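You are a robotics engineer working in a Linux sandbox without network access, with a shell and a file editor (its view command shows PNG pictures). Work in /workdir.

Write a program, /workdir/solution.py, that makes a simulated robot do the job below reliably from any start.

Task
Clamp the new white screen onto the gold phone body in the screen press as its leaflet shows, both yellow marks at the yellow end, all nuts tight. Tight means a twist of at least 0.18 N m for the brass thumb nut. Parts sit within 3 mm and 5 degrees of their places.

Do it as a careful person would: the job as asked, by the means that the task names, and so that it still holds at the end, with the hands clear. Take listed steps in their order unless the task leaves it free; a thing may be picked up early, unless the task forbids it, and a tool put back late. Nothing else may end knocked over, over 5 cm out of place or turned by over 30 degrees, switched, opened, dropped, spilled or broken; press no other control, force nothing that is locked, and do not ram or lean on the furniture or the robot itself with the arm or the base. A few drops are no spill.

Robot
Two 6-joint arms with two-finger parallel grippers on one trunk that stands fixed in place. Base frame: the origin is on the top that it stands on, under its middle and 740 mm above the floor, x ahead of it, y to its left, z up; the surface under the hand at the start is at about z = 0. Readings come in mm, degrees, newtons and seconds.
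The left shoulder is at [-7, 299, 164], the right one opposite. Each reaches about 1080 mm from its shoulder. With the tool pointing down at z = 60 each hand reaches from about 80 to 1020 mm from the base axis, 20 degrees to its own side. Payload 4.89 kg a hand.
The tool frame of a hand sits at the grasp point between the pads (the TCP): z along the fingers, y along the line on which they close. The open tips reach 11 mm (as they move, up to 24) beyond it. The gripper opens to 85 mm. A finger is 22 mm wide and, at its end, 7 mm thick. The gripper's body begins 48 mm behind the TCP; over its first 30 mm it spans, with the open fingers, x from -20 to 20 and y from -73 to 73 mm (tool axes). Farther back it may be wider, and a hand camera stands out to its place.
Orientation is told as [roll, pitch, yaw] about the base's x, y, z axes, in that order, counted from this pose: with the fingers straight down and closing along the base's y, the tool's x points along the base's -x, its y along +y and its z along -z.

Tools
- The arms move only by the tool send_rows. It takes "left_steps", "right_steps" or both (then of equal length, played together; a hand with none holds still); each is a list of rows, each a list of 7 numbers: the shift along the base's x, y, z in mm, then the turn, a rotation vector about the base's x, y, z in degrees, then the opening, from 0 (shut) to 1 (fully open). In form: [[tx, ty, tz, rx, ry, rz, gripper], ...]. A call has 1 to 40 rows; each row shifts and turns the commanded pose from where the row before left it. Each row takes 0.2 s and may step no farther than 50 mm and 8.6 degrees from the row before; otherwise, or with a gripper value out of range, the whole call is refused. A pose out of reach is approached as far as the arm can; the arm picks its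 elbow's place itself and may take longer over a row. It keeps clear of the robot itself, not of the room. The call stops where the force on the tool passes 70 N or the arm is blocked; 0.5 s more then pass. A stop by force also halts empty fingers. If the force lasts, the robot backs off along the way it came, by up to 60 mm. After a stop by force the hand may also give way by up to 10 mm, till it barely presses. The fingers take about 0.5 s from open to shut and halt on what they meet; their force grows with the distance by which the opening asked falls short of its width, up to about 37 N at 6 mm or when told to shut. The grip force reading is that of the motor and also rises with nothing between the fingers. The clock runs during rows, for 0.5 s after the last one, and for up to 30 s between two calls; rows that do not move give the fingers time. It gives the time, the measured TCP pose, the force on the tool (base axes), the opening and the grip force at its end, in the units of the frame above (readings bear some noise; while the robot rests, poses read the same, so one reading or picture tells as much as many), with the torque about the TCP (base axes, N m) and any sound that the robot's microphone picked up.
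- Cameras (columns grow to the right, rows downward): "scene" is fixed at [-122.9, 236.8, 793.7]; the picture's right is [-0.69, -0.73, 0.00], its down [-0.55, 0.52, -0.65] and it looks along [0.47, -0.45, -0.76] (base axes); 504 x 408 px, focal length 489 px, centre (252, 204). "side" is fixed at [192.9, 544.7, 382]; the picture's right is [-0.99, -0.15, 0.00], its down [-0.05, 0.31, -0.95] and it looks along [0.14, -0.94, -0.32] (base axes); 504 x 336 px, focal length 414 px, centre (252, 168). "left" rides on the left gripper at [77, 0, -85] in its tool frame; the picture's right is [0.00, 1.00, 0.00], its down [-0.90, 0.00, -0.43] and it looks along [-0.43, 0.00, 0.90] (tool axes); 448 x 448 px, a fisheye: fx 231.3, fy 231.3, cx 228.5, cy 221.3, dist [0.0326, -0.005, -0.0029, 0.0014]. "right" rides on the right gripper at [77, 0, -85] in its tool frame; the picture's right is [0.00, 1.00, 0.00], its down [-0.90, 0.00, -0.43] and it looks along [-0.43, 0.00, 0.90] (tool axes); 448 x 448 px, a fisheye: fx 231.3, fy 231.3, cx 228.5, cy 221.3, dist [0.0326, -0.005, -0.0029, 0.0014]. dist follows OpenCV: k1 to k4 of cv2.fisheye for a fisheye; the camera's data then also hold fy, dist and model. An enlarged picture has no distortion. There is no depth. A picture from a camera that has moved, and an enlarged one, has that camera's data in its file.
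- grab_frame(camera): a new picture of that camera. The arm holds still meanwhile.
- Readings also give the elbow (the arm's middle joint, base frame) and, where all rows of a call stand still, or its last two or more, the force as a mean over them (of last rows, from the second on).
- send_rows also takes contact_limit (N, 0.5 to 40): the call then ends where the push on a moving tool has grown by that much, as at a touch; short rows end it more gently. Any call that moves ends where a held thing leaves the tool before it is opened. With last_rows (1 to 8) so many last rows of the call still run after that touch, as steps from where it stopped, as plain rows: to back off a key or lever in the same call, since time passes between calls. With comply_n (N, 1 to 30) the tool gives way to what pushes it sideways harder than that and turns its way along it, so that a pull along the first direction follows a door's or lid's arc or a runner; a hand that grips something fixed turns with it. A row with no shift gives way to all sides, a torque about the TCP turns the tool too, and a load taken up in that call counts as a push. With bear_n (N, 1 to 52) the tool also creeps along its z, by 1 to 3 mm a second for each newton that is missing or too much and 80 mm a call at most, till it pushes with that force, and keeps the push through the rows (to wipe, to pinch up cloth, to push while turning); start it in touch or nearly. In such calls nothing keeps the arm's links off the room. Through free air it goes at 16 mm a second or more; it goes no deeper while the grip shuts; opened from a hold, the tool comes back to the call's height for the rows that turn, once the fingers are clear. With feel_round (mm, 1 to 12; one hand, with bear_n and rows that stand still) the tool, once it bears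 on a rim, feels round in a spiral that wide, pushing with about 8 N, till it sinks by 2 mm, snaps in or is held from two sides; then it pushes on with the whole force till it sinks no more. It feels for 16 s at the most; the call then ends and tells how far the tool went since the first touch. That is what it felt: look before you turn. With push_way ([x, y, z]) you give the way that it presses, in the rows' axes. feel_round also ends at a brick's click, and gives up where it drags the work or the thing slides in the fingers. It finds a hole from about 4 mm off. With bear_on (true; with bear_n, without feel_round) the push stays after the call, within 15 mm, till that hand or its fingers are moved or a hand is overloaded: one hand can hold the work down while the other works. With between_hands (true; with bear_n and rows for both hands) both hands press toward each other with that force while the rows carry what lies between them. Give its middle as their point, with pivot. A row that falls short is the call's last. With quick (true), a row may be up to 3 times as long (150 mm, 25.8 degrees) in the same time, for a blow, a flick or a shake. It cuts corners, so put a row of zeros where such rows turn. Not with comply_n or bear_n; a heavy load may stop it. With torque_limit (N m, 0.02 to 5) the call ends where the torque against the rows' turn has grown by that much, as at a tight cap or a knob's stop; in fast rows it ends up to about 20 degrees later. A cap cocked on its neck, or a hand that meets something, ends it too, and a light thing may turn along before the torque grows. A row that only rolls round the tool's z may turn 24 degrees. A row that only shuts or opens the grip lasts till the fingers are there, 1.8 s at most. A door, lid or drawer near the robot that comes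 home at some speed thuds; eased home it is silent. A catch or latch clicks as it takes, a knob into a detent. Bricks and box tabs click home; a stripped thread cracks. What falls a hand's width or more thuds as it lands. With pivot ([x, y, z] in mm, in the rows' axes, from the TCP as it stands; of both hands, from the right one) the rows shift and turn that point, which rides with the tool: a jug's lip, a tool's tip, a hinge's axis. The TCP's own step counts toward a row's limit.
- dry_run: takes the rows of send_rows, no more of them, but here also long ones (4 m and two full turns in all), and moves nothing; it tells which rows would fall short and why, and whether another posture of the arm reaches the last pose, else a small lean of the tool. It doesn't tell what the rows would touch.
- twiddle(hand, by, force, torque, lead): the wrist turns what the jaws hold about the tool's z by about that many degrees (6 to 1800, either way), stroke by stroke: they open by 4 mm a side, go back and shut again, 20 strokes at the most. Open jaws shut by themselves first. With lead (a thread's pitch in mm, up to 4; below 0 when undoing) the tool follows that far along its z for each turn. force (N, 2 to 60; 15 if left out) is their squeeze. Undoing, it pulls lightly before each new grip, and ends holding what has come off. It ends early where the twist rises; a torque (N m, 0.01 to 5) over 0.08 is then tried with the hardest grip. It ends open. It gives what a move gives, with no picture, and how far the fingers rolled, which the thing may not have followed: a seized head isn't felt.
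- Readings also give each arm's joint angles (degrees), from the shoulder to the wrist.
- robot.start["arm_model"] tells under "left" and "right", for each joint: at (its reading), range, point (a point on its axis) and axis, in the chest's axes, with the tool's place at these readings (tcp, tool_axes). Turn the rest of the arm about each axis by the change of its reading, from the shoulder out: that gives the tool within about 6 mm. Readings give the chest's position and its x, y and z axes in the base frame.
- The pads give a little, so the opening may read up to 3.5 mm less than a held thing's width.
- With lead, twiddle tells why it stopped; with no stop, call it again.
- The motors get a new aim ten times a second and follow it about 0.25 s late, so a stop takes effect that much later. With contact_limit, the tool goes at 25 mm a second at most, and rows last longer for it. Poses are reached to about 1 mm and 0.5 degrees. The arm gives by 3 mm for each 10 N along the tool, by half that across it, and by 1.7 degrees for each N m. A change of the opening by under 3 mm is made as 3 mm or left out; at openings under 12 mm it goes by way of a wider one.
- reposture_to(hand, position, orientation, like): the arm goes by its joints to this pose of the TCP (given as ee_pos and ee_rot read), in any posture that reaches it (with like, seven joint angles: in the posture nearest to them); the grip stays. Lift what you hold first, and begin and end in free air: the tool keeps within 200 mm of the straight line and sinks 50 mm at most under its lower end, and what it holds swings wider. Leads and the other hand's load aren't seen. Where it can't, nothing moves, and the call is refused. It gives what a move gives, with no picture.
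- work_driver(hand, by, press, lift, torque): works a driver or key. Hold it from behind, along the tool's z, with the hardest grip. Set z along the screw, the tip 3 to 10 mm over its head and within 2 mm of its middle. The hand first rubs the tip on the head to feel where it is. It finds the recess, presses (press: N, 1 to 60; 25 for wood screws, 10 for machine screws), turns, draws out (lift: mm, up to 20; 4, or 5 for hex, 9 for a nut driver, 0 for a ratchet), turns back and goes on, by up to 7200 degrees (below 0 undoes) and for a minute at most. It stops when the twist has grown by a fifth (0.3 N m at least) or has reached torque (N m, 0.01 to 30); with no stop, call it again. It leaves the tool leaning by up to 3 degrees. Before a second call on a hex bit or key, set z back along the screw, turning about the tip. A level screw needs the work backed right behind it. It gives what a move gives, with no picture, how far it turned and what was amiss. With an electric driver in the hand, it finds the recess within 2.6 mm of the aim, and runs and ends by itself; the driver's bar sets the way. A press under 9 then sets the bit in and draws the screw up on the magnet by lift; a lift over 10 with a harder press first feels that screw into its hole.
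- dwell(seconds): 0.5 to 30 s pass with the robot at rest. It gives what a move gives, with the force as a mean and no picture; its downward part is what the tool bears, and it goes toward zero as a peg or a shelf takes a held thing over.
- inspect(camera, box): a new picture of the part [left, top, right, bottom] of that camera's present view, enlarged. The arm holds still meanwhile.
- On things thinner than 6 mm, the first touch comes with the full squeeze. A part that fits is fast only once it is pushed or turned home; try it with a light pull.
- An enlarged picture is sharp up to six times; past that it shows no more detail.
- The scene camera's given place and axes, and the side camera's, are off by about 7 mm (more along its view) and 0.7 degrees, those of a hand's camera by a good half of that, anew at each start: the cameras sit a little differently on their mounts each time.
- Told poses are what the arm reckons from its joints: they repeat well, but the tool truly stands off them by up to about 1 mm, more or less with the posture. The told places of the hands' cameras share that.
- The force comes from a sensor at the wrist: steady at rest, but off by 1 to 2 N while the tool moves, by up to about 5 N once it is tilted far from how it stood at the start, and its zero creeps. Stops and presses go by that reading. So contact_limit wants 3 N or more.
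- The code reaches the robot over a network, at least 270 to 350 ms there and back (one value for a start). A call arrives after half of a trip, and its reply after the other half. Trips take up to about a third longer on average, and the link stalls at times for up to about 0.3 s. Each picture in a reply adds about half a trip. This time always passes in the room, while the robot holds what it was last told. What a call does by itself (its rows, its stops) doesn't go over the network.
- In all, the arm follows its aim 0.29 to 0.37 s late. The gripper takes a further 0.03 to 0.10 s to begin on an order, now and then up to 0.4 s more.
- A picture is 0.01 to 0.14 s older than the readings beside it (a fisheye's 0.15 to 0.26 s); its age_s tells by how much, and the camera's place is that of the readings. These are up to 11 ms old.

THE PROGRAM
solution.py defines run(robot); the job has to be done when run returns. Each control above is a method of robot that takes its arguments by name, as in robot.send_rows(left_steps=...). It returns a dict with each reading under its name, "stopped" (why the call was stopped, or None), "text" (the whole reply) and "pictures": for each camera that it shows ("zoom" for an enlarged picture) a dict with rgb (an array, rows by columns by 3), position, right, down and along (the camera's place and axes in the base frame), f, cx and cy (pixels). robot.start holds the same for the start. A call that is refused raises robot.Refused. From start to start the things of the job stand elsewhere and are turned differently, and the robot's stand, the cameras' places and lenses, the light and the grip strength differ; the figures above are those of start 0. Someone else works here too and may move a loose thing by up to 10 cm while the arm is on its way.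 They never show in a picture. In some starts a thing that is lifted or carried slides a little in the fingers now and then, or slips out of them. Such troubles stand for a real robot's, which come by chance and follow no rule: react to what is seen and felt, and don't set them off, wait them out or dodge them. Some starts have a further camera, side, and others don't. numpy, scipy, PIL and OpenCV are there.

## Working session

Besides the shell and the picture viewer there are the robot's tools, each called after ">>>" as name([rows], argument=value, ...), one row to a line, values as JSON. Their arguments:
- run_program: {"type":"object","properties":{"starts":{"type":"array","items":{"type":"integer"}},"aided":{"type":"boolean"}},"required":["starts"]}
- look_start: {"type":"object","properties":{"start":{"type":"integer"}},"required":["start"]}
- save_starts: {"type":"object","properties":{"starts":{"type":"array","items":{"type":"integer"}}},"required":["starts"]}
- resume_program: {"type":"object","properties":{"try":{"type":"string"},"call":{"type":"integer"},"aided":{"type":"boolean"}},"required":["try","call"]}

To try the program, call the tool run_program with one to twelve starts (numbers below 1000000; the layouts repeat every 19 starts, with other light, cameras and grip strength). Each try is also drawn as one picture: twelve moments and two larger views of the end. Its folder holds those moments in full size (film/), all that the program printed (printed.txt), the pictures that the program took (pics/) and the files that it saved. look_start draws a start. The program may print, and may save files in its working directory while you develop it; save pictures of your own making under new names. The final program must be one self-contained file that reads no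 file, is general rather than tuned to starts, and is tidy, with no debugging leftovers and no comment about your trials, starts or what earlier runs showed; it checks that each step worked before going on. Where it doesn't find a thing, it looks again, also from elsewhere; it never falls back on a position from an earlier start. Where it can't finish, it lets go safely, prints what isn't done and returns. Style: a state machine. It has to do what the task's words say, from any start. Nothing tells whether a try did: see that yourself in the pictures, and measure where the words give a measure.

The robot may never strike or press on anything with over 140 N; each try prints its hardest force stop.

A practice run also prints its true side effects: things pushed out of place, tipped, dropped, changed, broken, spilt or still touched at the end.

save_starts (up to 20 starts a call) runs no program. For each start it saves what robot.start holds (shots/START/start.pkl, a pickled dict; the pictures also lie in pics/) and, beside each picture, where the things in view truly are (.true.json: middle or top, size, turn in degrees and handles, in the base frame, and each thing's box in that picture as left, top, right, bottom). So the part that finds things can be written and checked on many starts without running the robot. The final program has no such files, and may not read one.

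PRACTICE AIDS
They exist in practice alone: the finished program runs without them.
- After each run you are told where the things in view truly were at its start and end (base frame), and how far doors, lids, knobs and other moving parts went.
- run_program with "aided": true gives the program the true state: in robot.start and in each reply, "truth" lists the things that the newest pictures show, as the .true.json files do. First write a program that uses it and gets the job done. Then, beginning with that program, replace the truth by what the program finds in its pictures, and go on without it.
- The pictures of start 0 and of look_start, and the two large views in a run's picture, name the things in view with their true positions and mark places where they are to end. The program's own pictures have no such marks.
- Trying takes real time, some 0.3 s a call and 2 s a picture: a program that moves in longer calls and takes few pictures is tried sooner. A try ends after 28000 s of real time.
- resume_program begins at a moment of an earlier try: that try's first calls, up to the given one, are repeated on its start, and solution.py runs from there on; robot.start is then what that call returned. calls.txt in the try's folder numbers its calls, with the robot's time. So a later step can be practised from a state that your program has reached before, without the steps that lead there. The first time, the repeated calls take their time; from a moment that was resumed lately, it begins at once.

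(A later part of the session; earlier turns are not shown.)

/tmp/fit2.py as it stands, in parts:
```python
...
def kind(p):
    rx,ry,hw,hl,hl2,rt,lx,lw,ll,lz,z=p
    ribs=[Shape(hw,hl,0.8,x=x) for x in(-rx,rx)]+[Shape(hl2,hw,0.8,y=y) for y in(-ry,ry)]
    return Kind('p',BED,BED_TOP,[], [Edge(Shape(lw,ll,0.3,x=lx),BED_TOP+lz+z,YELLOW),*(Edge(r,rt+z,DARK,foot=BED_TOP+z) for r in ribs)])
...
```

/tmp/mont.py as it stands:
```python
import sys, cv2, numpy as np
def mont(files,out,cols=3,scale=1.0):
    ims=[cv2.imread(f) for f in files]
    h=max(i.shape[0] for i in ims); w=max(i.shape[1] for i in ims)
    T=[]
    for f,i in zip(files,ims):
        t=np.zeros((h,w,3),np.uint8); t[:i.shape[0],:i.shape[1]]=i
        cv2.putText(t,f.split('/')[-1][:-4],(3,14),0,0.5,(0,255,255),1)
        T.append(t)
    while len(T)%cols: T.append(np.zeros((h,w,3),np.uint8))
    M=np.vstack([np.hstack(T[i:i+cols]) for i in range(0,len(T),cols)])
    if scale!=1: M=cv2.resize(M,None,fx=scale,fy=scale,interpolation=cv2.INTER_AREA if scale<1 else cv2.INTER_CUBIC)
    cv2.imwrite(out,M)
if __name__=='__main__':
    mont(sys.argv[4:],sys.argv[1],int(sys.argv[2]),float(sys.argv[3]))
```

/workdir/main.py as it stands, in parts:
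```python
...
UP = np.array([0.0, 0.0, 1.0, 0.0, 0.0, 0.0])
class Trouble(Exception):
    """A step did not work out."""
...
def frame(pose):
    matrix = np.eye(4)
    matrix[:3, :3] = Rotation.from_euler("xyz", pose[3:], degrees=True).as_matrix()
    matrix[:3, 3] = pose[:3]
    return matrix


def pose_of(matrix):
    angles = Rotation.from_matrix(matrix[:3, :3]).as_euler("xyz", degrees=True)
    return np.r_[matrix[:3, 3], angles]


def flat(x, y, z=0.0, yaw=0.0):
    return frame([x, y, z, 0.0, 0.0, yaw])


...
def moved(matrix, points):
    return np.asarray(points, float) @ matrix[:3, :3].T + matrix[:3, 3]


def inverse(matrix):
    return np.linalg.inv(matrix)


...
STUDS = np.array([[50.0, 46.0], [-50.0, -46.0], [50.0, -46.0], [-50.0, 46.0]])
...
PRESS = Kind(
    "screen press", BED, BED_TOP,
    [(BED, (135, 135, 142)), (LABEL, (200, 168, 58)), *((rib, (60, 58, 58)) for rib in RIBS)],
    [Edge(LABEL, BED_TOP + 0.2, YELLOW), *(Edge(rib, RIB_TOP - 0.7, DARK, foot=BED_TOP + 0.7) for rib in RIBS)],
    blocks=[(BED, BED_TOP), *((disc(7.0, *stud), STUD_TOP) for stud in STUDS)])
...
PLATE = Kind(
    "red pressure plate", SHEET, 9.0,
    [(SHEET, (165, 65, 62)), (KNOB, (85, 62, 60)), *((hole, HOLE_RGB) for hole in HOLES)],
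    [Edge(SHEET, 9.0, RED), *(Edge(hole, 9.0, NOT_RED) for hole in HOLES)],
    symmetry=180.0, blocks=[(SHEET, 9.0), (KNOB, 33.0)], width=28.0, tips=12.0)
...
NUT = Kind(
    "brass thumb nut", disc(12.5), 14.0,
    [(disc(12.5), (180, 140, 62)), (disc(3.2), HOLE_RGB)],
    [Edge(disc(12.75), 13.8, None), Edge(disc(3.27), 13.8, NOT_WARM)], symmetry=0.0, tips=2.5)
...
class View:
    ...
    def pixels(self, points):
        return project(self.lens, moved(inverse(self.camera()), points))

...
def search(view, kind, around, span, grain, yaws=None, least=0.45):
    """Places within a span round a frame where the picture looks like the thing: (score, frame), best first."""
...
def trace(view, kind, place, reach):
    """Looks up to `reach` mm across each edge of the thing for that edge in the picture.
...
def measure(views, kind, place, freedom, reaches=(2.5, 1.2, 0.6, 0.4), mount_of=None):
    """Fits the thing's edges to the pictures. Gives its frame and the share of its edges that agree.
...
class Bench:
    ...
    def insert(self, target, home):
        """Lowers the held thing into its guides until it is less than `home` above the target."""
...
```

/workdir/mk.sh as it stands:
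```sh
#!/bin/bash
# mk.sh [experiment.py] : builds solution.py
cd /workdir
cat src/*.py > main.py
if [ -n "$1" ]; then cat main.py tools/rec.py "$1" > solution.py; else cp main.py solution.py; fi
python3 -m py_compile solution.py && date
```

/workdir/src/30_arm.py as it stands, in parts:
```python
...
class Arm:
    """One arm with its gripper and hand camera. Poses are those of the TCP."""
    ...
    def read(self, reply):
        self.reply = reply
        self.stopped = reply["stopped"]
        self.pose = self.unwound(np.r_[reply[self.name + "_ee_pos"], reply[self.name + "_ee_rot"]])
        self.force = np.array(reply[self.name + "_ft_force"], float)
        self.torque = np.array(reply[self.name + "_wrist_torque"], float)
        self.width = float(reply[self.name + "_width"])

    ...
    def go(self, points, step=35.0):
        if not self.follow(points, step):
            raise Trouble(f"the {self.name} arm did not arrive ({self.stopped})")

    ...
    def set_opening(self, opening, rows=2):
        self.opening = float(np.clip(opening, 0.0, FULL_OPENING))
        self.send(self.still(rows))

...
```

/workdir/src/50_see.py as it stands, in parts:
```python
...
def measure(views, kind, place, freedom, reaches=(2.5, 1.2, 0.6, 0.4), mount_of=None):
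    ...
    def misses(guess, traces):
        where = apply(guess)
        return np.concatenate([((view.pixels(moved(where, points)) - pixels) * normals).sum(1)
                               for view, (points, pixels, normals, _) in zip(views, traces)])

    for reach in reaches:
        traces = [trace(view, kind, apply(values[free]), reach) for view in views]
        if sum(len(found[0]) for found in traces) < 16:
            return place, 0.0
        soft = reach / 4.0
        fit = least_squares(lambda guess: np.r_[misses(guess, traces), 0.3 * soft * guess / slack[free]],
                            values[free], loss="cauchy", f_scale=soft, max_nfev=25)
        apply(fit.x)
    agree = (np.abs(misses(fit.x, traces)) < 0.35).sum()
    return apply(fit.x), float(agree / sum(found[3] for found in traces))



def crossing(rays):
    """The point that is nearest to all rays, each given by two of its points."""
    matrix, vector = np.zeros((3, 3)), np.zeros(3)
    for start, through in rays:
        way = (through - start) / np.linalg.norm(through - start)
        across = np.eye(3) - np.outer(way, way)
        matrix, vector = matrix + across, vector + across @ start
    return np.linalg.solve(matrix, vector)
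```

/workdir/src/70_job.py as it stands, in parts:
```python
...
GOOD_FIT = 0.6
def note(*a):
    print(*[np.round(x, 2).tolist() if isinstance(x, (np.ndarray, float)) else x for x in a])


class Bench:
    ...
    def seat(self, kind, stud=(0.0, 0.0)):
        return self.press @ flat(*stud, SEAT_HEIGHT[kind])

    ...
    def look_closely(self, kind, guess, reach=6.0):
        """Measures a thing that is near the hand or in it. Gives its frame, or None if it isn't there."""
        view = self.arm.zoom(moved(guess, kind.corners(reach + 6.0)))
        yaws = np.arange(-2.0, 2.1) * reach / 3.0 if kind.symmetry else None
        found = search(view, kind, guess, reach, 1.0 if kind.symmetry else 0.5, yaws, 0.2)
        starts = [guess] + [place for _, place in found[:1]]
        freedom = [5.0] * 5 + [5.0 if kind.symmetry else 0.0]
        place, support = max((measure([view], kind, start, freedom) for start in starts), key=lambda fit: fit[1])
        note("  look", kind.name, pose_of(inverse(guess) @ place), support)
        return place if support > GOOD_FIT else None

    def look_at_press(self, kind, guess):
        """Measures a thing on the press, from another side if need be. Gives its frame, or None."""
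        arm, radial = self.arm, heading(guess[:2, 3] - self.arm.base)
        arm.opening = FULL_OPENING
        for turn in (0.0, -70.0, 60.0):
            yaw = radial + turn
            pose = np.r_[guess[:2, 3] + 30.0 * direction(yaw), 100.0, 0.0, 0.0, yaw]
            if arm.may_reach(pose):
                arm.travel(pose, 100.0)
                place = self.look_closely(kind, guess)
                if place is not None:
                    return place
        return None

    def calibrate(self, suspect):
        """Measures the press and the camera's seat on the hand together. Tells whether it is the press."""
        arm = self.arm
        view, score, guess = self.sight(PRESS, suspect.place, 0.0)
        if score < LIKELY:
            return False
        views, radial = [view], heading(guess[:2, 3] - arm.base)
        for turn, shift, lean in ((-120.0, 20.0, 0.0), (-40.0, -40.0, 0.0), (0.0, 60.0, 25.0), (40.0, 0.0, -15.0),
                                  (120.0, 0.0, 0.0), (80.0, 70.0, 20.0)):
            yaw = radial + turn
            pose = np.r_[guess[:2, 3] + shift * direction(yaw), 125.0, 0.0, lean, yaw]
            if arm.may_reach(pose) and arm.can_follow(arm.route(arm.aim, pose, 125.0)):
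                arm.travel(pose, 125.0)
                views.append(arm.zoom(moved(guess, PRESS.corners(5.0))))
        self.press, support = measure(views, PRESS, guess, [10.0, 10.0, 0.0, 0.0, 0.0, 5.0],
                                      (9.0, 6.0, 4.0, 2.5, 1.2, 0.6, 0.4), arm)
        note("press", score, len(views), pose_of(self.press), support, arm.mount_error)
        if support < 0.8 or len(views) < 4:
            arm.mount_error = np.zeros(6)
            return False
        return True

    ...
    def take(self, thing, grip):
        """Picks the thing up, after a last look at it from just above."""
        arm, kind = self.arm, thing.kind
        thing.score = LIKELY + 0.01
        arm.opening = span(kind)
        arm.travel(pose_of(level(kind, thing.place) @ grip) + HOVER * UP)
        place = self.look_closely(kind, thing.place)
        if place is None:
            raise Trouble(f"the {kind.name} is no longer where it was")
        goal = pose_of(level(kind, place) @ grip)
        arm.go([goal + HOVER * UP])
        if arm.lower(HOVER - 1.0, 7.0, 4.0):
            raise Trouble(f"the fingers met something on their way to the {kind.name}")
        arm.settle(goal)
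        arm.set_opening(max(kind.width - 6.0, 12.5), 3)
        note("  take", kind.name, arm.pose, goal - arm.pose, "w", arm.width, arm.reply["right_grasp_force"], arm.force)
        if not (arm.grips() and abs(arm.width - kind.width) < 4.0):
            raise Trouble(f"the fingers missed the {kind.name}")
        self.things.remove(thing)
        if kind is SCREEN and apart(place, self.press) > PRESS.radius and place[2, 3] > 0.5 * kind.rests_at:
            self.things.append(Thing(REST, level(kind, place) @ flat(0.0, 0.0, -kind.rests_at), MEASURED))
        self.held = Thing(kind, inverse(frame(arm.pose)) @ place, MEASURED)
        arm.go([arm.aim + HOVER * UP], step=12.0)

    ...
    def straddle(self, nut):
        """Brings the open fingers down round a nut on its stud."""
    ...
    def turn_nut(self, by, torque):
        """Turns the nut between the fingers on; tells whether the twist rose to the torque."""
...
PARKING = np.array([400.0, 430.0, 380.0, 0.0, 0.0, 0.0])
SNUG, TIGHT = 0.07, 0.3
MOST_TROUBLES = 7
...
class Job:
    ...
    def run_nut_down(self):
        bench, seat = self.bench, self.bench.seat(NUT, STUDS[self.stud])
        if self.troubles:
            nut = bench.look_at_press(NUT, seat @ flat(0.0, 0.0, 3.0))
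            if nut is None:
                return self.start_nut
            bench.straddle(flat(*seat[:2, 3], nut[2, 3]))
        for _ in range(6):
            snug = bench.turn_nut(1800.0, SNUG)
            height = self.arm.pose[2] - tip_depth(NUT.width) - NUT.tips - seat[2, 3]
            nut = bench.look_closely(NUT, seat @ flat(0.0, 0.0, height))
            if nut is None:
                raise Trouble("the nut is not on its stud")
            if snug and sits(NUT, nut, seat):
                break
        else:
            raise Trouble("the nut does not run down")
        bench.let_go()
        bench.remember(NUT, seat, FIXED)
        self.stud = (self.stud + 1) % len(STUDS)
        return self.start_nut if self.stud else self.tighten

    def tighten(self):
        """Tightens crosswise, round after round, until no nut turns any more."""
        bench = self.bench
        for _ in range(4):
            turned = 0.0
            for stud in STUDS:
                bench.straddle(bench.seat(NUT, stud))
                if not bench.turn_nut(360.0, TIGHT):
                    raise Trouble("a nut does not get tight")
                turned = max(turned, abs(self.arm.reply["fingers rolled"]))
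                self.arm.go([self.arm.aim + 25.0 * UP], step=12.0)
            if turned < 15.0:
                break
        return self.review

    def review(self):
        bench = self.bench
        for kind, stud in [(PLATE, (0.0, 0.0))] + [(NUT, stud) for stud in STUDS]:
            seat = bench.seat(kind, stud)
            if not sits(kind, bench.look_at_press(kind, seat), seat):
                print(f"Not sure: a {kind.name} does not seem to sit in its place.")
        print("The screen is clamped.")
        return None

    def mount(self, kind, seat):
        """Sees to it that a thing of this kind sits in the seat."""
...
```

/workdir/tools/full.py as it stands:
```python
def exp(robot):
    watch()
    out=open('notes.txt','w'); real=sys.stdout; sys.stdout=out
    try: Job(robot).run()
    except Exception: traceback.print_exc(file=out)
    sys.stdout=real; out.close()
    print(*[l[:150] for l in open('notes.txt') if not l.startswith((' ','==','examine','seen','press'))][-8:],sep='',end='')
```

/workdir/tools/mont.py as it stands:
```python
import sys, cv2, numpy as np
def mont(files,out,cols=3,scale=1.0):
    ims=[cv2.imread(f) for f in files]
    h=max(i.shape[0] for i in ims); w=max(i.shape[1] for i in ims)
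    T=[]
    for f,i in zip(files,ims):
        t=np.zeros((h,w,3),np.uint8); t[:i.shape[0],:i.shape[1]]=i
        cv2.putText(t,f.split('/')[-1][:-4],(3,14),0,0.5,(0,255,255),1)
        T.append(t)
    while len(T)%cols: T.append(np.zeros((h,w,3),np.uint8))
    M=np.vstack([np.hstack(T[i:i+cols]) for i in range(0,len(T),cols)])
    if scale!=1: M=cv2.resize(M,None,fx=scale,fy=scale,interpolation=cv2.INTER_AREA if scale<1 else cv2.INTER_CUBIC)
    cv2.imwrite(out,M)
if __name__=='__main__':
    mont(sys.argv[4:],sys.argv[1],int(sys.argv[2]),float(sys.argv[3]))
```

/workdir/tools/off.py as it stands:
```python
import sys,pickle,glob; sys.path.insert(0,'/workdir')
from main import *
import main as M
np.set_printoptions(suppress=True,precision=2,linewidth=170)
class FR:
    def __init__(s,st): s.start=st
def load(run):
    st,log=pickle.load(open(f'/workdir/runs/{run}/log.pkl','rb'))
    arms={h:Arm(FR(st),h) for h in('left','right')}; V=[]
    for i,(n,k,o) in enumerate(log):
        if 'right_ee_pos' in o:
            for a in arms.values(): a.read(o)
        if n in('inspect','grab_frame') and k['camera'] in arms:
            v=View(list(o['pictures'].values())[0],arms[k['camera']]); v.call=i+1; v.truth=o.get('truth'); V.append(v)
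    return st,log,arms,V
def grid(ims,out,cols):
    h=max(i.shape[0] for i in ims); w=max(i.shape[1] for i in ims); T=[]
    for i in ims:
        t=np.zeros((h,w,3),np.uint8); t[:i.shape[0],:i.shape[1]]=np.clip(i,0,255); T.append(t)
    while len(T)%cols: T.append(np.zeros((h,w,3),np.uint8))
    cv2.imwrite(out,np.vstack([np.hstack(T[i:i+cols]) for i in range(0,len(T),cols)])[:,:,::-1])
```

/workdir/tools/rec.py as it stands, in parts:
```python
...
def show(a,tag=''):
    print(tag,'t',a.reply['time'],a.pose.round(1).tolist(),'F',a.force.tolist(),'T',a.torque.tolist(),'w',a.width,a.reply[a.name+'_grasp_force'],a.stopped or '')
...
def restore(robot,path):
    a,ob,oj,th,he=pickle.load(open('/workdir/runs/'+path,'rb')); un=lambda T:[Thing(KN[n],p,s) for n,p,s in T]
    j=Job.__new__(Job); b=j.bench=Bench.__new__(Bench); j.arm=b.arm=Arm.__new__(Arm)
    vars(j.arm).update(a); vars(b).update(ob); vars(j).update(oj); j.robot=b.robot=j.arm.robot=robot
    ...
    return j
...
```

```bash
cd /workdir && cat > /tmp/a.py <<'E'
import sys; sys.path.insert(0,'/workdir/tools')
from off import *
for run in ('017_start1','017_start2'):
  st,log=pickle.load(open(f'runs/{run}/log.pkl','rb'))
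  for i,(nm,k,o) in enumerate(log):
    if nm=='twiddle' and i>410:
        t=o.get('truth')
        print(i+1,k['torque'],o['right_ee_pos'][:2],o['right_ee_rot'][2],o['fingers rolled'],o['strokes'],[ (x['centre'],x['yaw']) for x in (t or []) if 'nut' in x['name']])
E
python3 /tmp/a.py | cut -c1-230
```

```text
416 0.07 [305.5, 5.8] 45.4 360.0 4 [([306.0, -86.0, 55.0], 161.0), ([406.0, -86.0, 55.0], 50.0), ([306.0, 6.0, 60.0], 68.0), ([406.0, 6.0, 55.0], -33.0)]
417 0.07 [305.7, 6.6] -104.5 1050.0 7 [([306.0, -86.0, 55.0], 161.0), ([406.0, -86.0, 55.0], 50.0), ([306.0, 6.0, 57.0], 98.0), ([406.0, 6.0, 55.0], -33.0)]
419 0.07 [305.6, 6.1] 57.4 721.0 7 [([306.0, -86.0, 55.0], 161.0), ([406.0, -86.0, 55.0], 50.0), ([306.0, 6.0, 55.0], 79.0), ([406.0, 6.0, 55.0], -33.0)]
429 0.3 [406.0, 6.2] 6.3 17.0 2 [([306.0, -86.0, 55.0], 161.0), ([406.0, -86.0, 55.0], 50.0), ([306.0, 6.0, 55.0], 79.0), ([406.0, 6.0, 55.0], -63.0)]
441 0.3 [305.3, -86.2] 20.8 52.0 2 [([306.0, -86.0, 55.0], 132.0), ([406.0, -86.0, 55.0], 50.0), ([306.0, 6.0, 55.0], 79.0), ([406.0, 6.0, 55.0], -63.0)]
454 0.3 [406.2, -85.6] -0.3 17.0 2 [([306.0, -86.0, 55.0], 132.0), ([406.0, -86.0, 55.0], 20.0), ([306.0, 6.0, 55.0], 79.0), ([406.0, 6.0, 55.0], -63.0)]
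467 0.3 [306.0, 6.0] 28.8 52.0 2 [([306.0, -86.0, 55.0], 132.0), ([406.0, -86.0, 55.0], 20.0), ([306.0, 6.0, 55.0], 49.0), ([406.0, 6.0, 55.0], -63.0)]
476 0.3 [406.0, 6.6] 43.7 40.0 2 [([306.0, -86.0, 55.0], 132.0), ([406.0, -86.0, 55.0], 20.0), ([306.0, 6.0, 55.0], 49.0), ([406.0, 6.0, 55.0], -68.0)]
483 0.3 [306.2, -85.7] 14.3 17.0 2 [([306.0, -86.0, 55.0], 127.0), ([406.0, -86.0, 55.0], 20.0), ([306.0, 6.0, 55.0], 49.0), ([406.0, 6.0, 55.0], -68.0)]
491 0.3 [406.4, -85.3] 40.6 40.0 2 [([306.0, -86.0, 55.0], 127.0), ([406.0, -86.0, 55.0], 19.0), ([306.0, 6.0, 55.0], 49.0), ([406.0, 6.0, 55.0], -68.0)]
496 0.3 [306.0, 6.1] 22.0 17.0 2 [([306.0, -86.0, 55.0], 127.0), ([406.0, -86.0, 55.0], 19.0), ([306.0, 6.0, 55.0], 45.0), ([406.0, 6.0, 55.0], -68.0)]
504 0.3 [405.6, 6.1] 43.5 43.0 2 [([306.0, -86.0, 55.0], 127.0), ([406.0, -86.0, 55.0], 19.0), ([306.0, 6.0, 55.0], 45.0), ([406.0, 6.0, 55.0], -68.0)]
517 0.3 [305.8, -85.7] 12.8 17.0 2 [([306.0, -86.0, 55.0], 126.0), ([406.0, -86.0, 55.0], 19.0), ([306.0, 6.0, 55.0], 45.0), ([406.0, 6.0, 55.0], -68.0)]
522 0.3 [406.3, -85.4] 40.5 40.0 2 [([306.0, -86.0, 55.0], 126.0), ([406.0, -86.0, 55.0], 19.0), ([306.0, 6.0, 55.0], 45.0), ([406.0, 6.0, 55.0], -68.0)]
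527 0.3 [305.9, 6.1] 20.1 20.0 2 [([306.0, -86.0, 55.0], 126.0), ([406.0, -86.0, 55.0], 19.0), ([306.0, 6.0, 55.0], 44.0), ([406.0, 6.0, 55.0], -68.0)]
535 0.3 [405.7, 6.2] 43.3 49.0 2 [([306.0, -86.0, 55.0], 126.0), ([406.0, -86.0, 55.0], 19.0), ([306.0, 6.0, 55.0], 44.0), ([406.0, 6.0, 55.0], -69.0)]
549 0.3 [306.0, -86.0] 12.3 17.0 2 [([306.0, -86.0, 55.0], 126.0), ([406.0, -86.0, 55.0], 19.0), ([306.0, 6.0, 55.0], 44.0), ([406.0, 6.0, 55.0], -69.0)]
557 0.3 [406.2, -85.6] 40.1 41.0 2 [([306.0, -86.0, 55.0], 126.0), ([406.0, -86.0, 55.0], 18.0), ([306.0, 6.0, 55.0], 44.0), ([406.0, 6.0, 55.0], -69.0)]
562 0.3 [305.8, 6.2] 19.4 18.0 2 [([306.0, -86.0, 55.0], 126.0), ([406.0, -86.0, 55.0], 18.0), ([306.0, 6.0, 55.0], 44.0), ([406.0, 6.0, 55.0], -69.0)]
426 0.07 [306.8, 5.9] 44.9 360.0 4 [([406.0, 6.0, 55.0], 89.0), ([306.0, 6.0, 60.0], -22.0), ([306.0, -86.0, 55.0], -77.0), ([406.0, -86.0, 55.0], -108.0)]
427 0.07 [306.4, 7.2] -105.1 1050.0 7 [([406.0, 6.0, 55.0], 89.0), ([306.0, 6.0, 57.0], 7.0), ([306.0, -86.0, 55.0], -77.0), ([406.0, -86.0, 55.0], -108.0)]
429 0.07 [306.5, 6.6] 50.6 722.0 7 [([406.0, 6.0, 55.0], 89.0), ([306.0, 6.0, 55.0], -18.0), ([306.0, -86.0, 55.0], -77.0), ([406.0, -86.0, 55.0], -108.0)]
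437 0.3 [406.3, 6.4] 41.5 43.0 2 [([406.0, 6.0, 55.0], 63.0), ([306.0, 6.0, 55.0], -18.0), ([306.0, -86.0, 55.0], -77.0), ([406.0, -86.0, 55.0], -108.0)]
446 0.3 [306.9, -85.5] 4.8 19.0 2 [([406.0, 6.0, 55.0], 63.0), ([306.0, 6.0, 55.0], -18.0), ([306.0, -86.0, 55.0], -108.0), ([406.0, -86.0, 55.0], -108.0)]
451 0.3 [406.6, -85.6] 18.9 54.0 2 [([406.0, 6.0, 55.0], 63.0), ([306.0, 6.0, 55.0], -18.0), ([306.0, -86.0, 55.0], -108.0), ([406.0, -86.0, 55.0], -139.0)]
456 0.3 [306.2, 6.2] 14.6 19.0 2 [([406.0, 6.0, 55.0], 63.0), ([306.0, 6.0, 55.0], -54.0), ([306.0, -86.0, 55.0], -108.0), ([406.0, -86.0, 55.0], -139.0)]
461 0.3 [406.2, 6.5] 33.2 0.0 2 [([406.0, 6.0, 55.0], 55.0), ([306.0, 6.0, 55.0], -54.0), ([306.0, -86.0, 55.0], -108.0), ([406.0, -86.0, 55.0], -139.0)]
466 0.3 [306.2, -85.8] 42.4 43.0 2 [([406.0, 6.0, 55.0], 55.0), ([306.0, 6.0, 55.0], -54.0), ([306.0, -86.0, 55.0], -115.0), ([406.0, -86.0, 55.0], -139.0)]
477 0.3 [406.4, -85.6] 14.9 10.0 2 [([406.0, 6.0, 55.0], 55.0), ([306.0, 6.0, 55.0], -54.0), ([306.0, -86.0, 55.0], -115.0), ([406.0, -86.0, 55.0], -143.0)]
483 0.3 [306.1, 6.3] 55.4 43.0 2 [([406.0, 6.0, 55.0], 55.0), ([306.0, 6.0, 55.0], -57.0), ([306.0, -86.0, 55.0], -115.0), ([406.0, -86.0, 55.0], -143.0)]
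490 0.3 [406.0, 6.4] 29.1 1.0 2 [([406.0, 6.0, 55.0], 52.0), ([306.0, 6.0, 55.0], -57.0), ([306.0, -86.0, 55.0], -115.0), ([406.0, -86.0, 55.0], -143.0)]
505 0.3 [306.3, -85.5] 37.9 151.0 5 [([406.0, 6.0, 55.0], 52.0), ([306.0, 6.0, 55.0], -57.0), ([306.0, -86.0, 55.0], -117.0), ([406.0, -86.0, 55.0], -143.0)]
512 0.3 [406.7, -85.6] 11.0 9.0 2 [([406.0, 6.0, 55.0], 52.0), ([306.0, 6.0, 55.0], -57.0), ([306.0, -86.0, 55.0], -117.0), ([406.0, -86.0, 55.0], -147.0)]
523 0.3 [306.5, 6.5] 54.7 36.0 2 [([406.0, 6.0, 55.0], 52.0), ([306.0, 6.0, 55.0], -57.0), ([306.0, -86.0, 55.0], -117.0), ([406.0, -86.0, 55.0], -147.0)]
534 0.3 [406.3, 6.3] 27.8 1.0 2 [([406.0, 6.0, 55.0], 51.0), ([306.0, 6.0, 55.0], -57.0), ([306.0, -86.0, 55.0], -117.0), ([406.0, -86.0, 55.0], -147.0)]
544 0.3 [306.0, -85.7] -6.6 35.0 2 [([406.0, 6.0, 55.0], 51.0), ([306.0, 6.0, 55.0], -57.0), ([306.0, -86.0, 55.0], -118.0), ([406.0, -86.0, 55.0], -147.0)]
549 0.3 [406.7, -85.3] 9.3 9.0 2 [([406.0, 6.0, 55.0], 51.0), ([306.0, 6.0, 55.0], -57.0), ([306.0, -86.0, 55.0], -118.0), ([406.0, -86.0, 55.0], -148.0)]
556 0.3 [306.0, 6.6] 55.4 42.0 2 [([406.0, 6.0, 55.0], 51.0), ([306.0, 6.0, 55.0], -57.0), ([306.0, -86.0, 55.0], -118.0), ([406.0, -86.0, 55.0], -148.0)]
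```

```bash
cd /workdir && ls pics | head -30; ls runs; ls runs/00[0-3]*/pics | head -40; ls /tmp/*.png | head -80
```

```text
lay0.png
lay1.png
m.png
002_start0
003_start0
004_start0
005_start0
006_start0
007_start0
007_start1
007_start2
007_start3
007_start4
007_start5
007_start6
007_start7
007_start8
007_start9
008_start0
009_start0
010_start0
011_start0
012_start0
013_start0
014_start0
015_start0
016_start0
017_start1
017_start2
runs/002_start0/pics:
000_left.json
000_left.png
000_right.json
000_right.png
000_scene.json
000_scene.png
000_side.json
000_side.png
001_zoom.json
001_zoom.png
002_zoom.json
002_zoom.png
003_zoom.json
003_zoom.png
004_zoom.json
004_zoom.png

runs/003_start0/pics:
000_left.json
000_left.png
000_right.json
000_right.png
000_scene.json
000_scene.png
000_side.json
000_side.png
001_zoom.json
001_zoom.png
002_zoom.json
002_zoom.png
003_zoom.json
003_zoom.png
004_zoom.json
004_zoom.png
005_zoom.json
005_zoom.png
006_zoom.json
006_zoom.png
007_zoom.jsonls: cannot access '/tmp/*.png': No such file or directory
```

```bash
cd /workdir && python3 tools/mont.py pics/m.png 2 1.4 runs/002_start0/pics/00[1-4]_zoom.png && python3 -c "
from PIL import Image; print(Image.open('/workdir/pics/m.png').size)"
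```

```text
(1411, 1254)
```

View /workdir/pics/m.png

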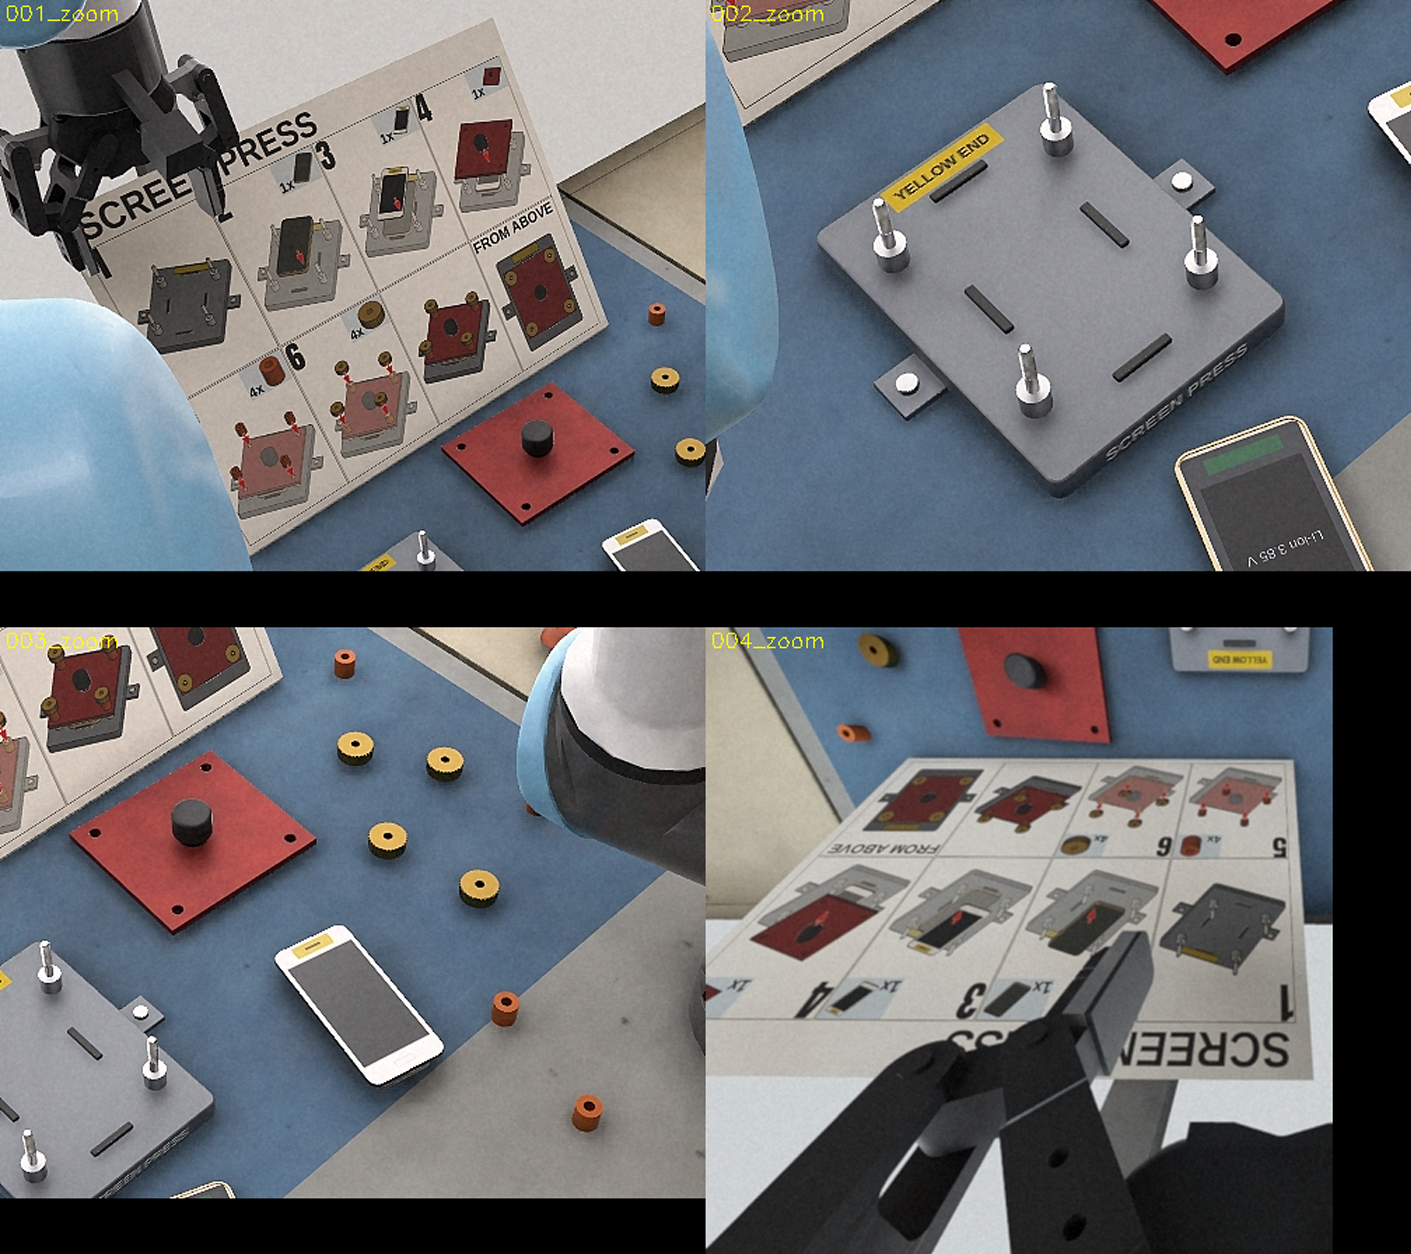

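```bash
cd /workdir && cat > /tmp/a.py <<'E'
import sys; sys.path.insert(0,'/workdir/tools')
from off import *
for run,ranges in (('017_start1',((1,32),(33,62))),('017_start2',((1,28),))):
  st,log,arms,V=load(run)
  arm=arms['right']
  for a,b in ranges:
    vs=[v for v in V if a<=v.call<=b and v.lens.get('model')!='fisheye']
    print(run,[v.call for v in vs])
    arm.mount_error=np.zeros(6)
    g=flat(356,-40,0,0)
    f=search(vs[0],PRESS,g,32,1.5,np.r_[-12:13:3.])
    guess=f[0][1]; print(f[0][0],pose_of(guess))
    p,s=measure(vs,PRESS,guess,[10,10,0,0,0,5.],(9,6,4,2.5,1.2,.6,.4),arm)
    print(pose_of(p),s,arm.mount_error)
    for v in vs:
        pts,pix,nr,ex=trace(v,PRESS,p,0.6)
        r=((v.pixels(moved(p,pts))-pix)*nr).sum(1)
        q,s1=measure([v],PRESS,p,[5,5,0,0,0,5.],(1.2,.6,.4))
        print('  ',v.call,pose_of(v.hand),ex,len(pts),(abs(r)<.35).sum(),r.std().round(2),pose_of(inverse(p)@q),round(s1,2))
st,log=pickle.load(open('runs/017_start1/log.pkl','rb'))
for i,(nm,k,o) in enumerate(log[66:84]):
    if 'right_width' in o: print(i+67,nm,o['right_width'],o['right_grasp_force'],k.get('right_steps',[[0]*7])[-1][6]*85)
E
python3 /tmp/a.py | cut -c1-230
```

```text
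017_start1 [11, 14, 17, 20, 23, 26, 29, 31]
0.8914433717727661 [356. -40.   0.   0.   0.   0.]
[356.32 -39.74   0.     0.     0.    -0.31] 0.817117776152158 [-0.44 -0.94 -0.72 -0.17 -0.01 -0.07]
   11 [369.8 -25.5 309.7   0.   20.1  52. ] 172 172 167 0.14 [-0.01  0.12  0.    0.    0.    0.06] 1.0
   14 [363.9 -58.  124.3  -0.2  -0.1 -67.7] 172 172 172 0.09 [ 0.04 -0.05  0.    0.    0.   -0.06] 1.0
   17 [316.7 -47.4 124.1  -0.3   0.1  12.1] 172 172 101 0.33 [-0.24 -0.39  0.    0.    0.    0.  ] 1.0
   20 [392.8   8.3 124.3  -0.1  25.   52.1] 172 172 170 0.15 [0.03 0.17 0.   0.   0.   0.07] 1.0
   23 [355.8 -38.9 124.5  -0.2 -15.1  92.2] 172 172 0 0.69 [-0.72 -0.57  0.    0.    0.    0.01] 1.0
   26 [355.7 -39.  124.1   0.   -0.2 172.2] 172 172 172 0.08 [-0.02  0.02  0.    0.    0.    0.1 ] 1.0
   29 [309.2  12.8 124.5   0.1  19.9 132.3] 172 172 172 0.15 [ 0.19 -0.03  0.    0.    0.    0.  ] 1.0
   31 [327.4  49.2 308.7  -0.1  20.3  60.4] 163 163 163 0.09 [ 0.04  0.04  0.    0.    0.   -0.08] 1.0
017_start1 [45, 48, 51, 54, 57, 60]
0.890263020992279 [356. -40.   0.   0.   0.   0.]
[356.19 -39.81   0.     0.     0.     0.3 ] 0.9437984496124031 [-0.87 -0.14 -0.64  0.    0.16 -0.63]
   45 [371.3 -23.3 309.2   0.1  19.9  51.9] 172 172 172 0.11 [ 0.01  0.02  0.    0.    0.   -0.  ] 1.0
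   48 [363.5 -56.8 123.5  -0.2   0.  -67.5] 172 172 172 0.11 [-0.01 -0.09  0.    0.    0.   -0.1 ] 1.0
   51 [316.6 -47.3 123.6  -0.2  -0.3  12.3] 172 172 172 0.06 [-0.03  0.07  0.    0.    0.   -0.03] 1.0
   54 [392.4   8.8 122.9   0.1  24.7  52.4] 172 172 116 0.32 [0.11 0.46 0.   0.   0.   0.05] 1.0
   57 [355.5 -40.5 125.4  -0.2 -14.7  92. ] 172 172 170 0.15 [-0.08 -0.14  0.    0.    0.    0.1 ] 1.0
   60 [355.6 -40.2 125.2   0.    0.1 172.1] 172 172 172 0.07 [0.03 0.05 0.   0.   0.   0.01] 1.0
017_start2 [11, 14, 17, 20, 23, 26]
0.892745852470398 [359. -40.   0.   0.   0.   0.]
[356.31 -39.62   0.     0.     0.     0.16] 0.8556201550387597 [ 1.88 -0.59  2.12  0.   -0.03  0.21]
   11 [368.3 -22.9 309.4   0.   19.7  52. ] 172 172 172 0.09 [ 0.   -0.06  0.    0.    0.   -0.01] 1.0
   14 [365.2 -58.1 124.2   0.1   0.1 -68. ] 172 172 172 0.12 [ 0.   -0.12  0.    0.    0.   -0.09] 1.0
   17 [318.  -47.8 123.6  -0.1   0.1  12. ] 172 172 172 0.06 [-0.01  0.01  0.    0.    0.    0.  ] 1.0
   20 [393.5   7.6 123.7   0.3  24.9  52. ] 172 172 68 0.38 [-0.47  0.07  0.    0.    0.   -0.  ] 1.0
   23 [357.7 -40.3 124.4  -0.1 -15.1  91.9] 172 172 172 0.07 [ 0.01 -0.03  0.    0.    0.    0.02] 1.0
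   26 [357.4 -39.4 123.8   0.   -0.1 172.1] 172 172 123 0.25 [0.03 0.37 0.   0.   0.   0.07] 1.0
69 send_rows 71.1 0.1 71.0
71 send_rows 71.1 0.1 71.0
72 send_rows 71.1 0.0 71.0
73 send_rows 71.1 0.0 71.0
74 send_rows 71.1 0.0 71.0
75 send_rows 71.1 0.1 71.0
76 send_rows 71.1 0.0 71.0
77 send_rows 71.1 0.2 71.0
78 send_rows 58.0 15.8 52.00000000000001
79 send_rows 58.0 16.0 52.00000000000001
80 send_rows 58.0 15.8 52.00000000000001
82 send_rows 58.0 16.3 52.00000000000001
83 send_rows 58.0 16.0 52.00000000000001
84 send_rows 68.3 0.2 68.0
```

```bash
cd /workdir && cat > /tmp/a.py <<'E'
import pickle,glob
for f in sorted(glob.glob('runs/0*_start0/log.pkl')):
    st,log=pickle.load(open(f,'rb'))
    S=set()
    for nm,k,o in log:
        if nm=='send_rows' and 'right_steps' in k and o['right_grasp_force']>3:
            S.add((round(o['right_width']),round(k['right_steps'][-1][6]*85),round(o['right_grasp_force']/2)*2))
    print(f,sorted(S)[:30])
E
python3 /tmp/a.py | cut -c1-400
```

```text
runs/004_start0/log.pkl []
runs/005_start0/log.pkl []
runs/006_start0/log.pkl []
runs/007_start0/log.pkl []
runs/008_start0/log.pkl [(0, 0, 30)]
runs/009_start0/log.pkl [(0, 0, 26), (0, 0, 28), (0, 0, 30)]
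runs/010_start0/log.pkl []
runs/011_start0/log.pkl [(55, 48, 36), (58, 51, 36)]
runs/012_start0/log.pkl [(15, 9, 36), (15, 9, 38), (16, 9, 24), (16, 9, 26), (28, 19, 30)]
runs/013_start0/log.pkl [(15, 12, 20), (16, 12, 18), (25, 19, 32), (28, 22, 32)]
runs/014_start0/log.pkl []
runs/015_start0/log.pkl [(46, 49, 4), (55, 48, 36)]
runs/016_start0/log.pkl [(0, 0, 26), (0, 0, 28), (55, 48, 36)]
```

```bash
cd /workdir && cat > /tmp/e.py <<'E'
def exp(robot):
    a=Arm.__new__(Arm); 
    j=restore(robot,'017_start1/cp_62.pkl'); a=j.arm; a.aim=a.pose.copy()
    for o in (52,52,49,45,30,12.5,0,52,66,48):
        a.set_opening(o,3); show(a,str(o))
E
./mk.sh /tmp/e.py
```

```text
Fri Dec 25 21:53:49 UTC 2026
```

>>> resume_program(try="017_start1", call=78, aided=true)

```text
start 1: the program ran to its end; ended at 186 s after 10 calls; force stops 0; side effects: press phone is still touched; picture: runs/018_start1/film.png
truly, at the start (base frame, mm): gold phone body middle [200.0, -84.0, 4.0], turned -109.0 degrees; new white screen middle [259.0, -292.0, 15.0], turned -89.0 degrees; red pressure plate middle [436.0, -238.0, 17.0], turned -6.0 degrees; orange buffer middle [324.0, -206.0, 8.0], turned 16.0 degrees; orange buffer middle [397.0, -343.0, 8.0], turned 137.0 degrees; orange buffer middle [154.0, -311.0, 8.0], turned 162.0 degrees; orange buffer middle [425.0, -129.0, 8.0], turned -67.0 degrees; brass thumb nut middle [319.0, -371.0, 7.0], turned 108.0 degrees; brass thumb nut middle [247.0, -448.0, 7.0], turned 4.0 degrees; brass thumb nut middle [461.0, -389.0, 7.0], turned 13.0 degrees; brass thumb nut middle [379.0, -452.0, 7.0], turned -102.0 degrees; screen press leaflet middle [619.0, -195.0, 133.0], turned -90.0 degrees; folded orange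 t-shirt middle [270.0, -712.0, 29.0], turned -89.0 degrees; folded orange t-shirt middle [277.0, -709.0, 9.0], turned -91.0 degrees; rear housing middle [356.0, 220.0, 14.0], turned -90.0 degrees; screen rest middle [259.0, -292.0, 7.0], turned -89.0 degrees
truly, at the end (base frame, mm): gold phone body middle [200.0, -84.0, 4.0], turned -109.0 degrees; new white screen middle [259.0, -292.0, 15.0], turned -89.0 degrees; red pressure plate middle [436.0, -238.0, 17.0], turned -6.0 degrees; orange buffer middle [324.0, -206.0, 8.0], turned 16.0 degrees; orange buffer middle [397.0, -343.0, 8.0], turned 137.0 degrees; orange buffer middle [154.0, -311.0, 8.0], turned 162.0 degrees; orange buffer middle [425.0, -129.0, 8.0], turned -67.0 degrees; brass thumb nut middle [319.0, -371.0, 7.0], turned 108.0 degrees; brass thumb nut middle [247.0, -448.0, 7.0], turned 4.0 degrees; brass thumb nut middle [461.0, -389.0, 7.0], turned 13.0 degrees; brass thumb nut middle [379.0, -452.0, 7.0], turned -102.0 degrees; screen rest middle [259.0, -292.0, 7.0], turned -89.0 degrees; rear housing middle [356.0, 220.0, 14.0], turned -90.0 degrees; bar phone leaflet middle [620.0, 365.0, 133.0], turned -90.0 degrees; steel inner frame middle [416.0, 345.0, 4.0], turned -90.0 degrees; number keypad middle [416.0, 505.0, 3.0], turned -90.0 degrees
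52 t 170.8 [199.6, -84.4, 23.5, 0.1, 0.1, -19.3] F [-0.2, -0.3, -0.9] T [0.08, -0.04, -0.01] w 58.0 15.8 
52 t 172.5 [199.6, -84.4, 23.5, 0.1, 0.1, -19.3] F [-0.7, -0.4, -0.8] T [0.07, -0.13, 0.01] w 58.0 15.8 
49 t 174.1 [199.6, -84.4, 23.5, 0.1, 0.1, -19.3] F [0.0, -1.0, -1.1] T [0.13, -0.01, 0.0] w 58.0 25.9 
45 t 175.7 [199.6, -84.4, 23.5, 0.1, 0.1, -19.3] F [-0.6, -0.6, -0.6] T [0.09, -0.07, -0.02] w 58.0 26.1 
30 t 177.3 [199.6, -84.4, 23.5, 0.1, 0.1, -19.3] F [-0.6, -0.5, -0.1] T [0.05, -0.11, 0.01] w 58.0 26.0 
12.5 t 178.9 [199.6, -84.4, 23.5, 0.1, 0.1, -19.3] F [-0.8, -0.7, -0.4] T [0.18, -0.01, 0.0] w 58.0 26.5 
0 t 180.5 [199.6, -84.4, 23.5, 0.1, 0.1, -19.3] F [-0.3, -0.3, -0.6] T [0.09, -0.05, -0.01] w 58.0 26.4 
52 t 182.1 [199.5, -84.4, 23.5, 0.1, 0.1, -19.3] F [-0.7, -0.8, -0.7] T [0.12, -0.07, 0.0] w 58.0 16.4 
66 t 183.9 [199.5, -84.4, 23.4, 0.1, 0.1, -19.3] F [-0.2, -0.2, -1.0] T [0.03, -0.04, 0.0] w 66.4 0.0 
48 t 185.8 [199.5, -84.4, 23.6, 0.1, 0.1, -19.3] F [-0.3, -0.5, -0.3] T [0.07, -0.05, 0.0] w 58.0 23.8
```

```bash
cd /workdir && python3 - <<'E'
import re
def sub(f,a,b,n=1):
    s=open(f).read(); assert s.count(a)>=1,(f,a); open(f,'w').write(s.replace(a,b) if n==0 else s.replace(a,b,n))
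sub('src/50_see.py',"agree = (np.abs(misses(fit.x, traces)) < 0.35).sum()","agree = (np.abs(misses(fit.x, traces)) < 0.9 * reaches[-1]).sum()")
sub('src/50_see.py',"\n\n\n\ndef crossing","\n\n\ndef crossing")
J='src/70_job.py'
sub(J,"(9.0, 6.0, 4.0, 2.5, 1.2, 0.6, 0.4), arm)","(9.0, 6.0, 4.0, 2.5, 1.5, 1.2), arm)")
sub(J,"arm.set_opening(max(kind.width - 6.0, 12.5), 3)","arm.set_opening(max(kind.width - 9.0, 12.5), 3)")
sub(J,'''        """Tightens crosswise, round after round, until no nut turns any more."""
        bench = self.bench
        for _ in range(4):
            turned = 0.0
            for stud in STUDS:
                bench.straddle(bench.seat(NUT, stud))
                if not bench.turn_nut(360.0, TIGHT):
                    raise Trouble("a nut does not get tight")
                turned = max(turned, abs(self.arm.reply["fingers rolled"]))
                self.arm.go([self.arm.aim + 25.0 * UP], step=12.0)
            if turned < 15.0:
                break
        return self.review
''','''        """Tightens crosswise in rounds, since each nut takes some load off the others."""
        bench = self.bench
        for torque, stud in itertools.product(TORQUES, STUDS):
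            bench.straddle(bench.seat(NUT, stud))
            if not bench.turn_nut(360.0, torque):
                raise Trouble("a nut does not get tight")
            self.arm.go([self.arm.aim + 25.0 * UP], step=12.0)
        return self.review
''')
sub(J,"SNUG, TIGHT = 0.07, 0.3","SNUG, TORQUES = 0.07, (0.18, 0.3, 0.3)")
sub(J,"for kind, stud in [(PLATE, (0.0, 0.0))] + [(NUT, stud) for stud in STUDS]:","for kind, stud in [(NUT, stud) for stud in STUDS]:")
sub(J,'''        note("  look", kind.name, pose_of(inverse(guess) @ place), support)
        return place if support > GOOD_FIT else None
''','''        note("  look", kind.name, pose_of(inverse(guess) @ place), support)
        return place if support > GOOD_FIT else None

    def on_stud(self, kind, place, seat):
        """A round thing is seen better across the line of sight than along it: slides it along that to the stud."""
        if place is None or kind.symmetry:
            return place
        eye, face = (frame(self.arm.pose) @ self.arm.mount())[:3, 3], moved(place, [0.0, 0.0, kind.face])
        way = face - eye
        share = np.clip(way[:2] @ (seat[:2, 3] - face[:2]) / (way[:2] @ way[:2]), -0.04, 0.04)
        note("  slid", share * way)
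        return flat(*share * way) @ place
''')
sub(J,'''                place = self.look_closely(kind, guess)
                if place is not None:''','''                place = self.on_stud(kind, self.look_closely(kind, guess), guess)
                if place is not None:''')
sub(J,"nut = bench.look_closely(NUT, seat @ flat(0.0, 0.0, height))","nut = bench.on_stud(NUT, bench.look_closely(NUT, seat @ flat(0.0, 0.0, height)), seat)")
E
./mk.sh tools/full.py
```

```text
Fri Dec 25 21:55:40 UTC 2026
```

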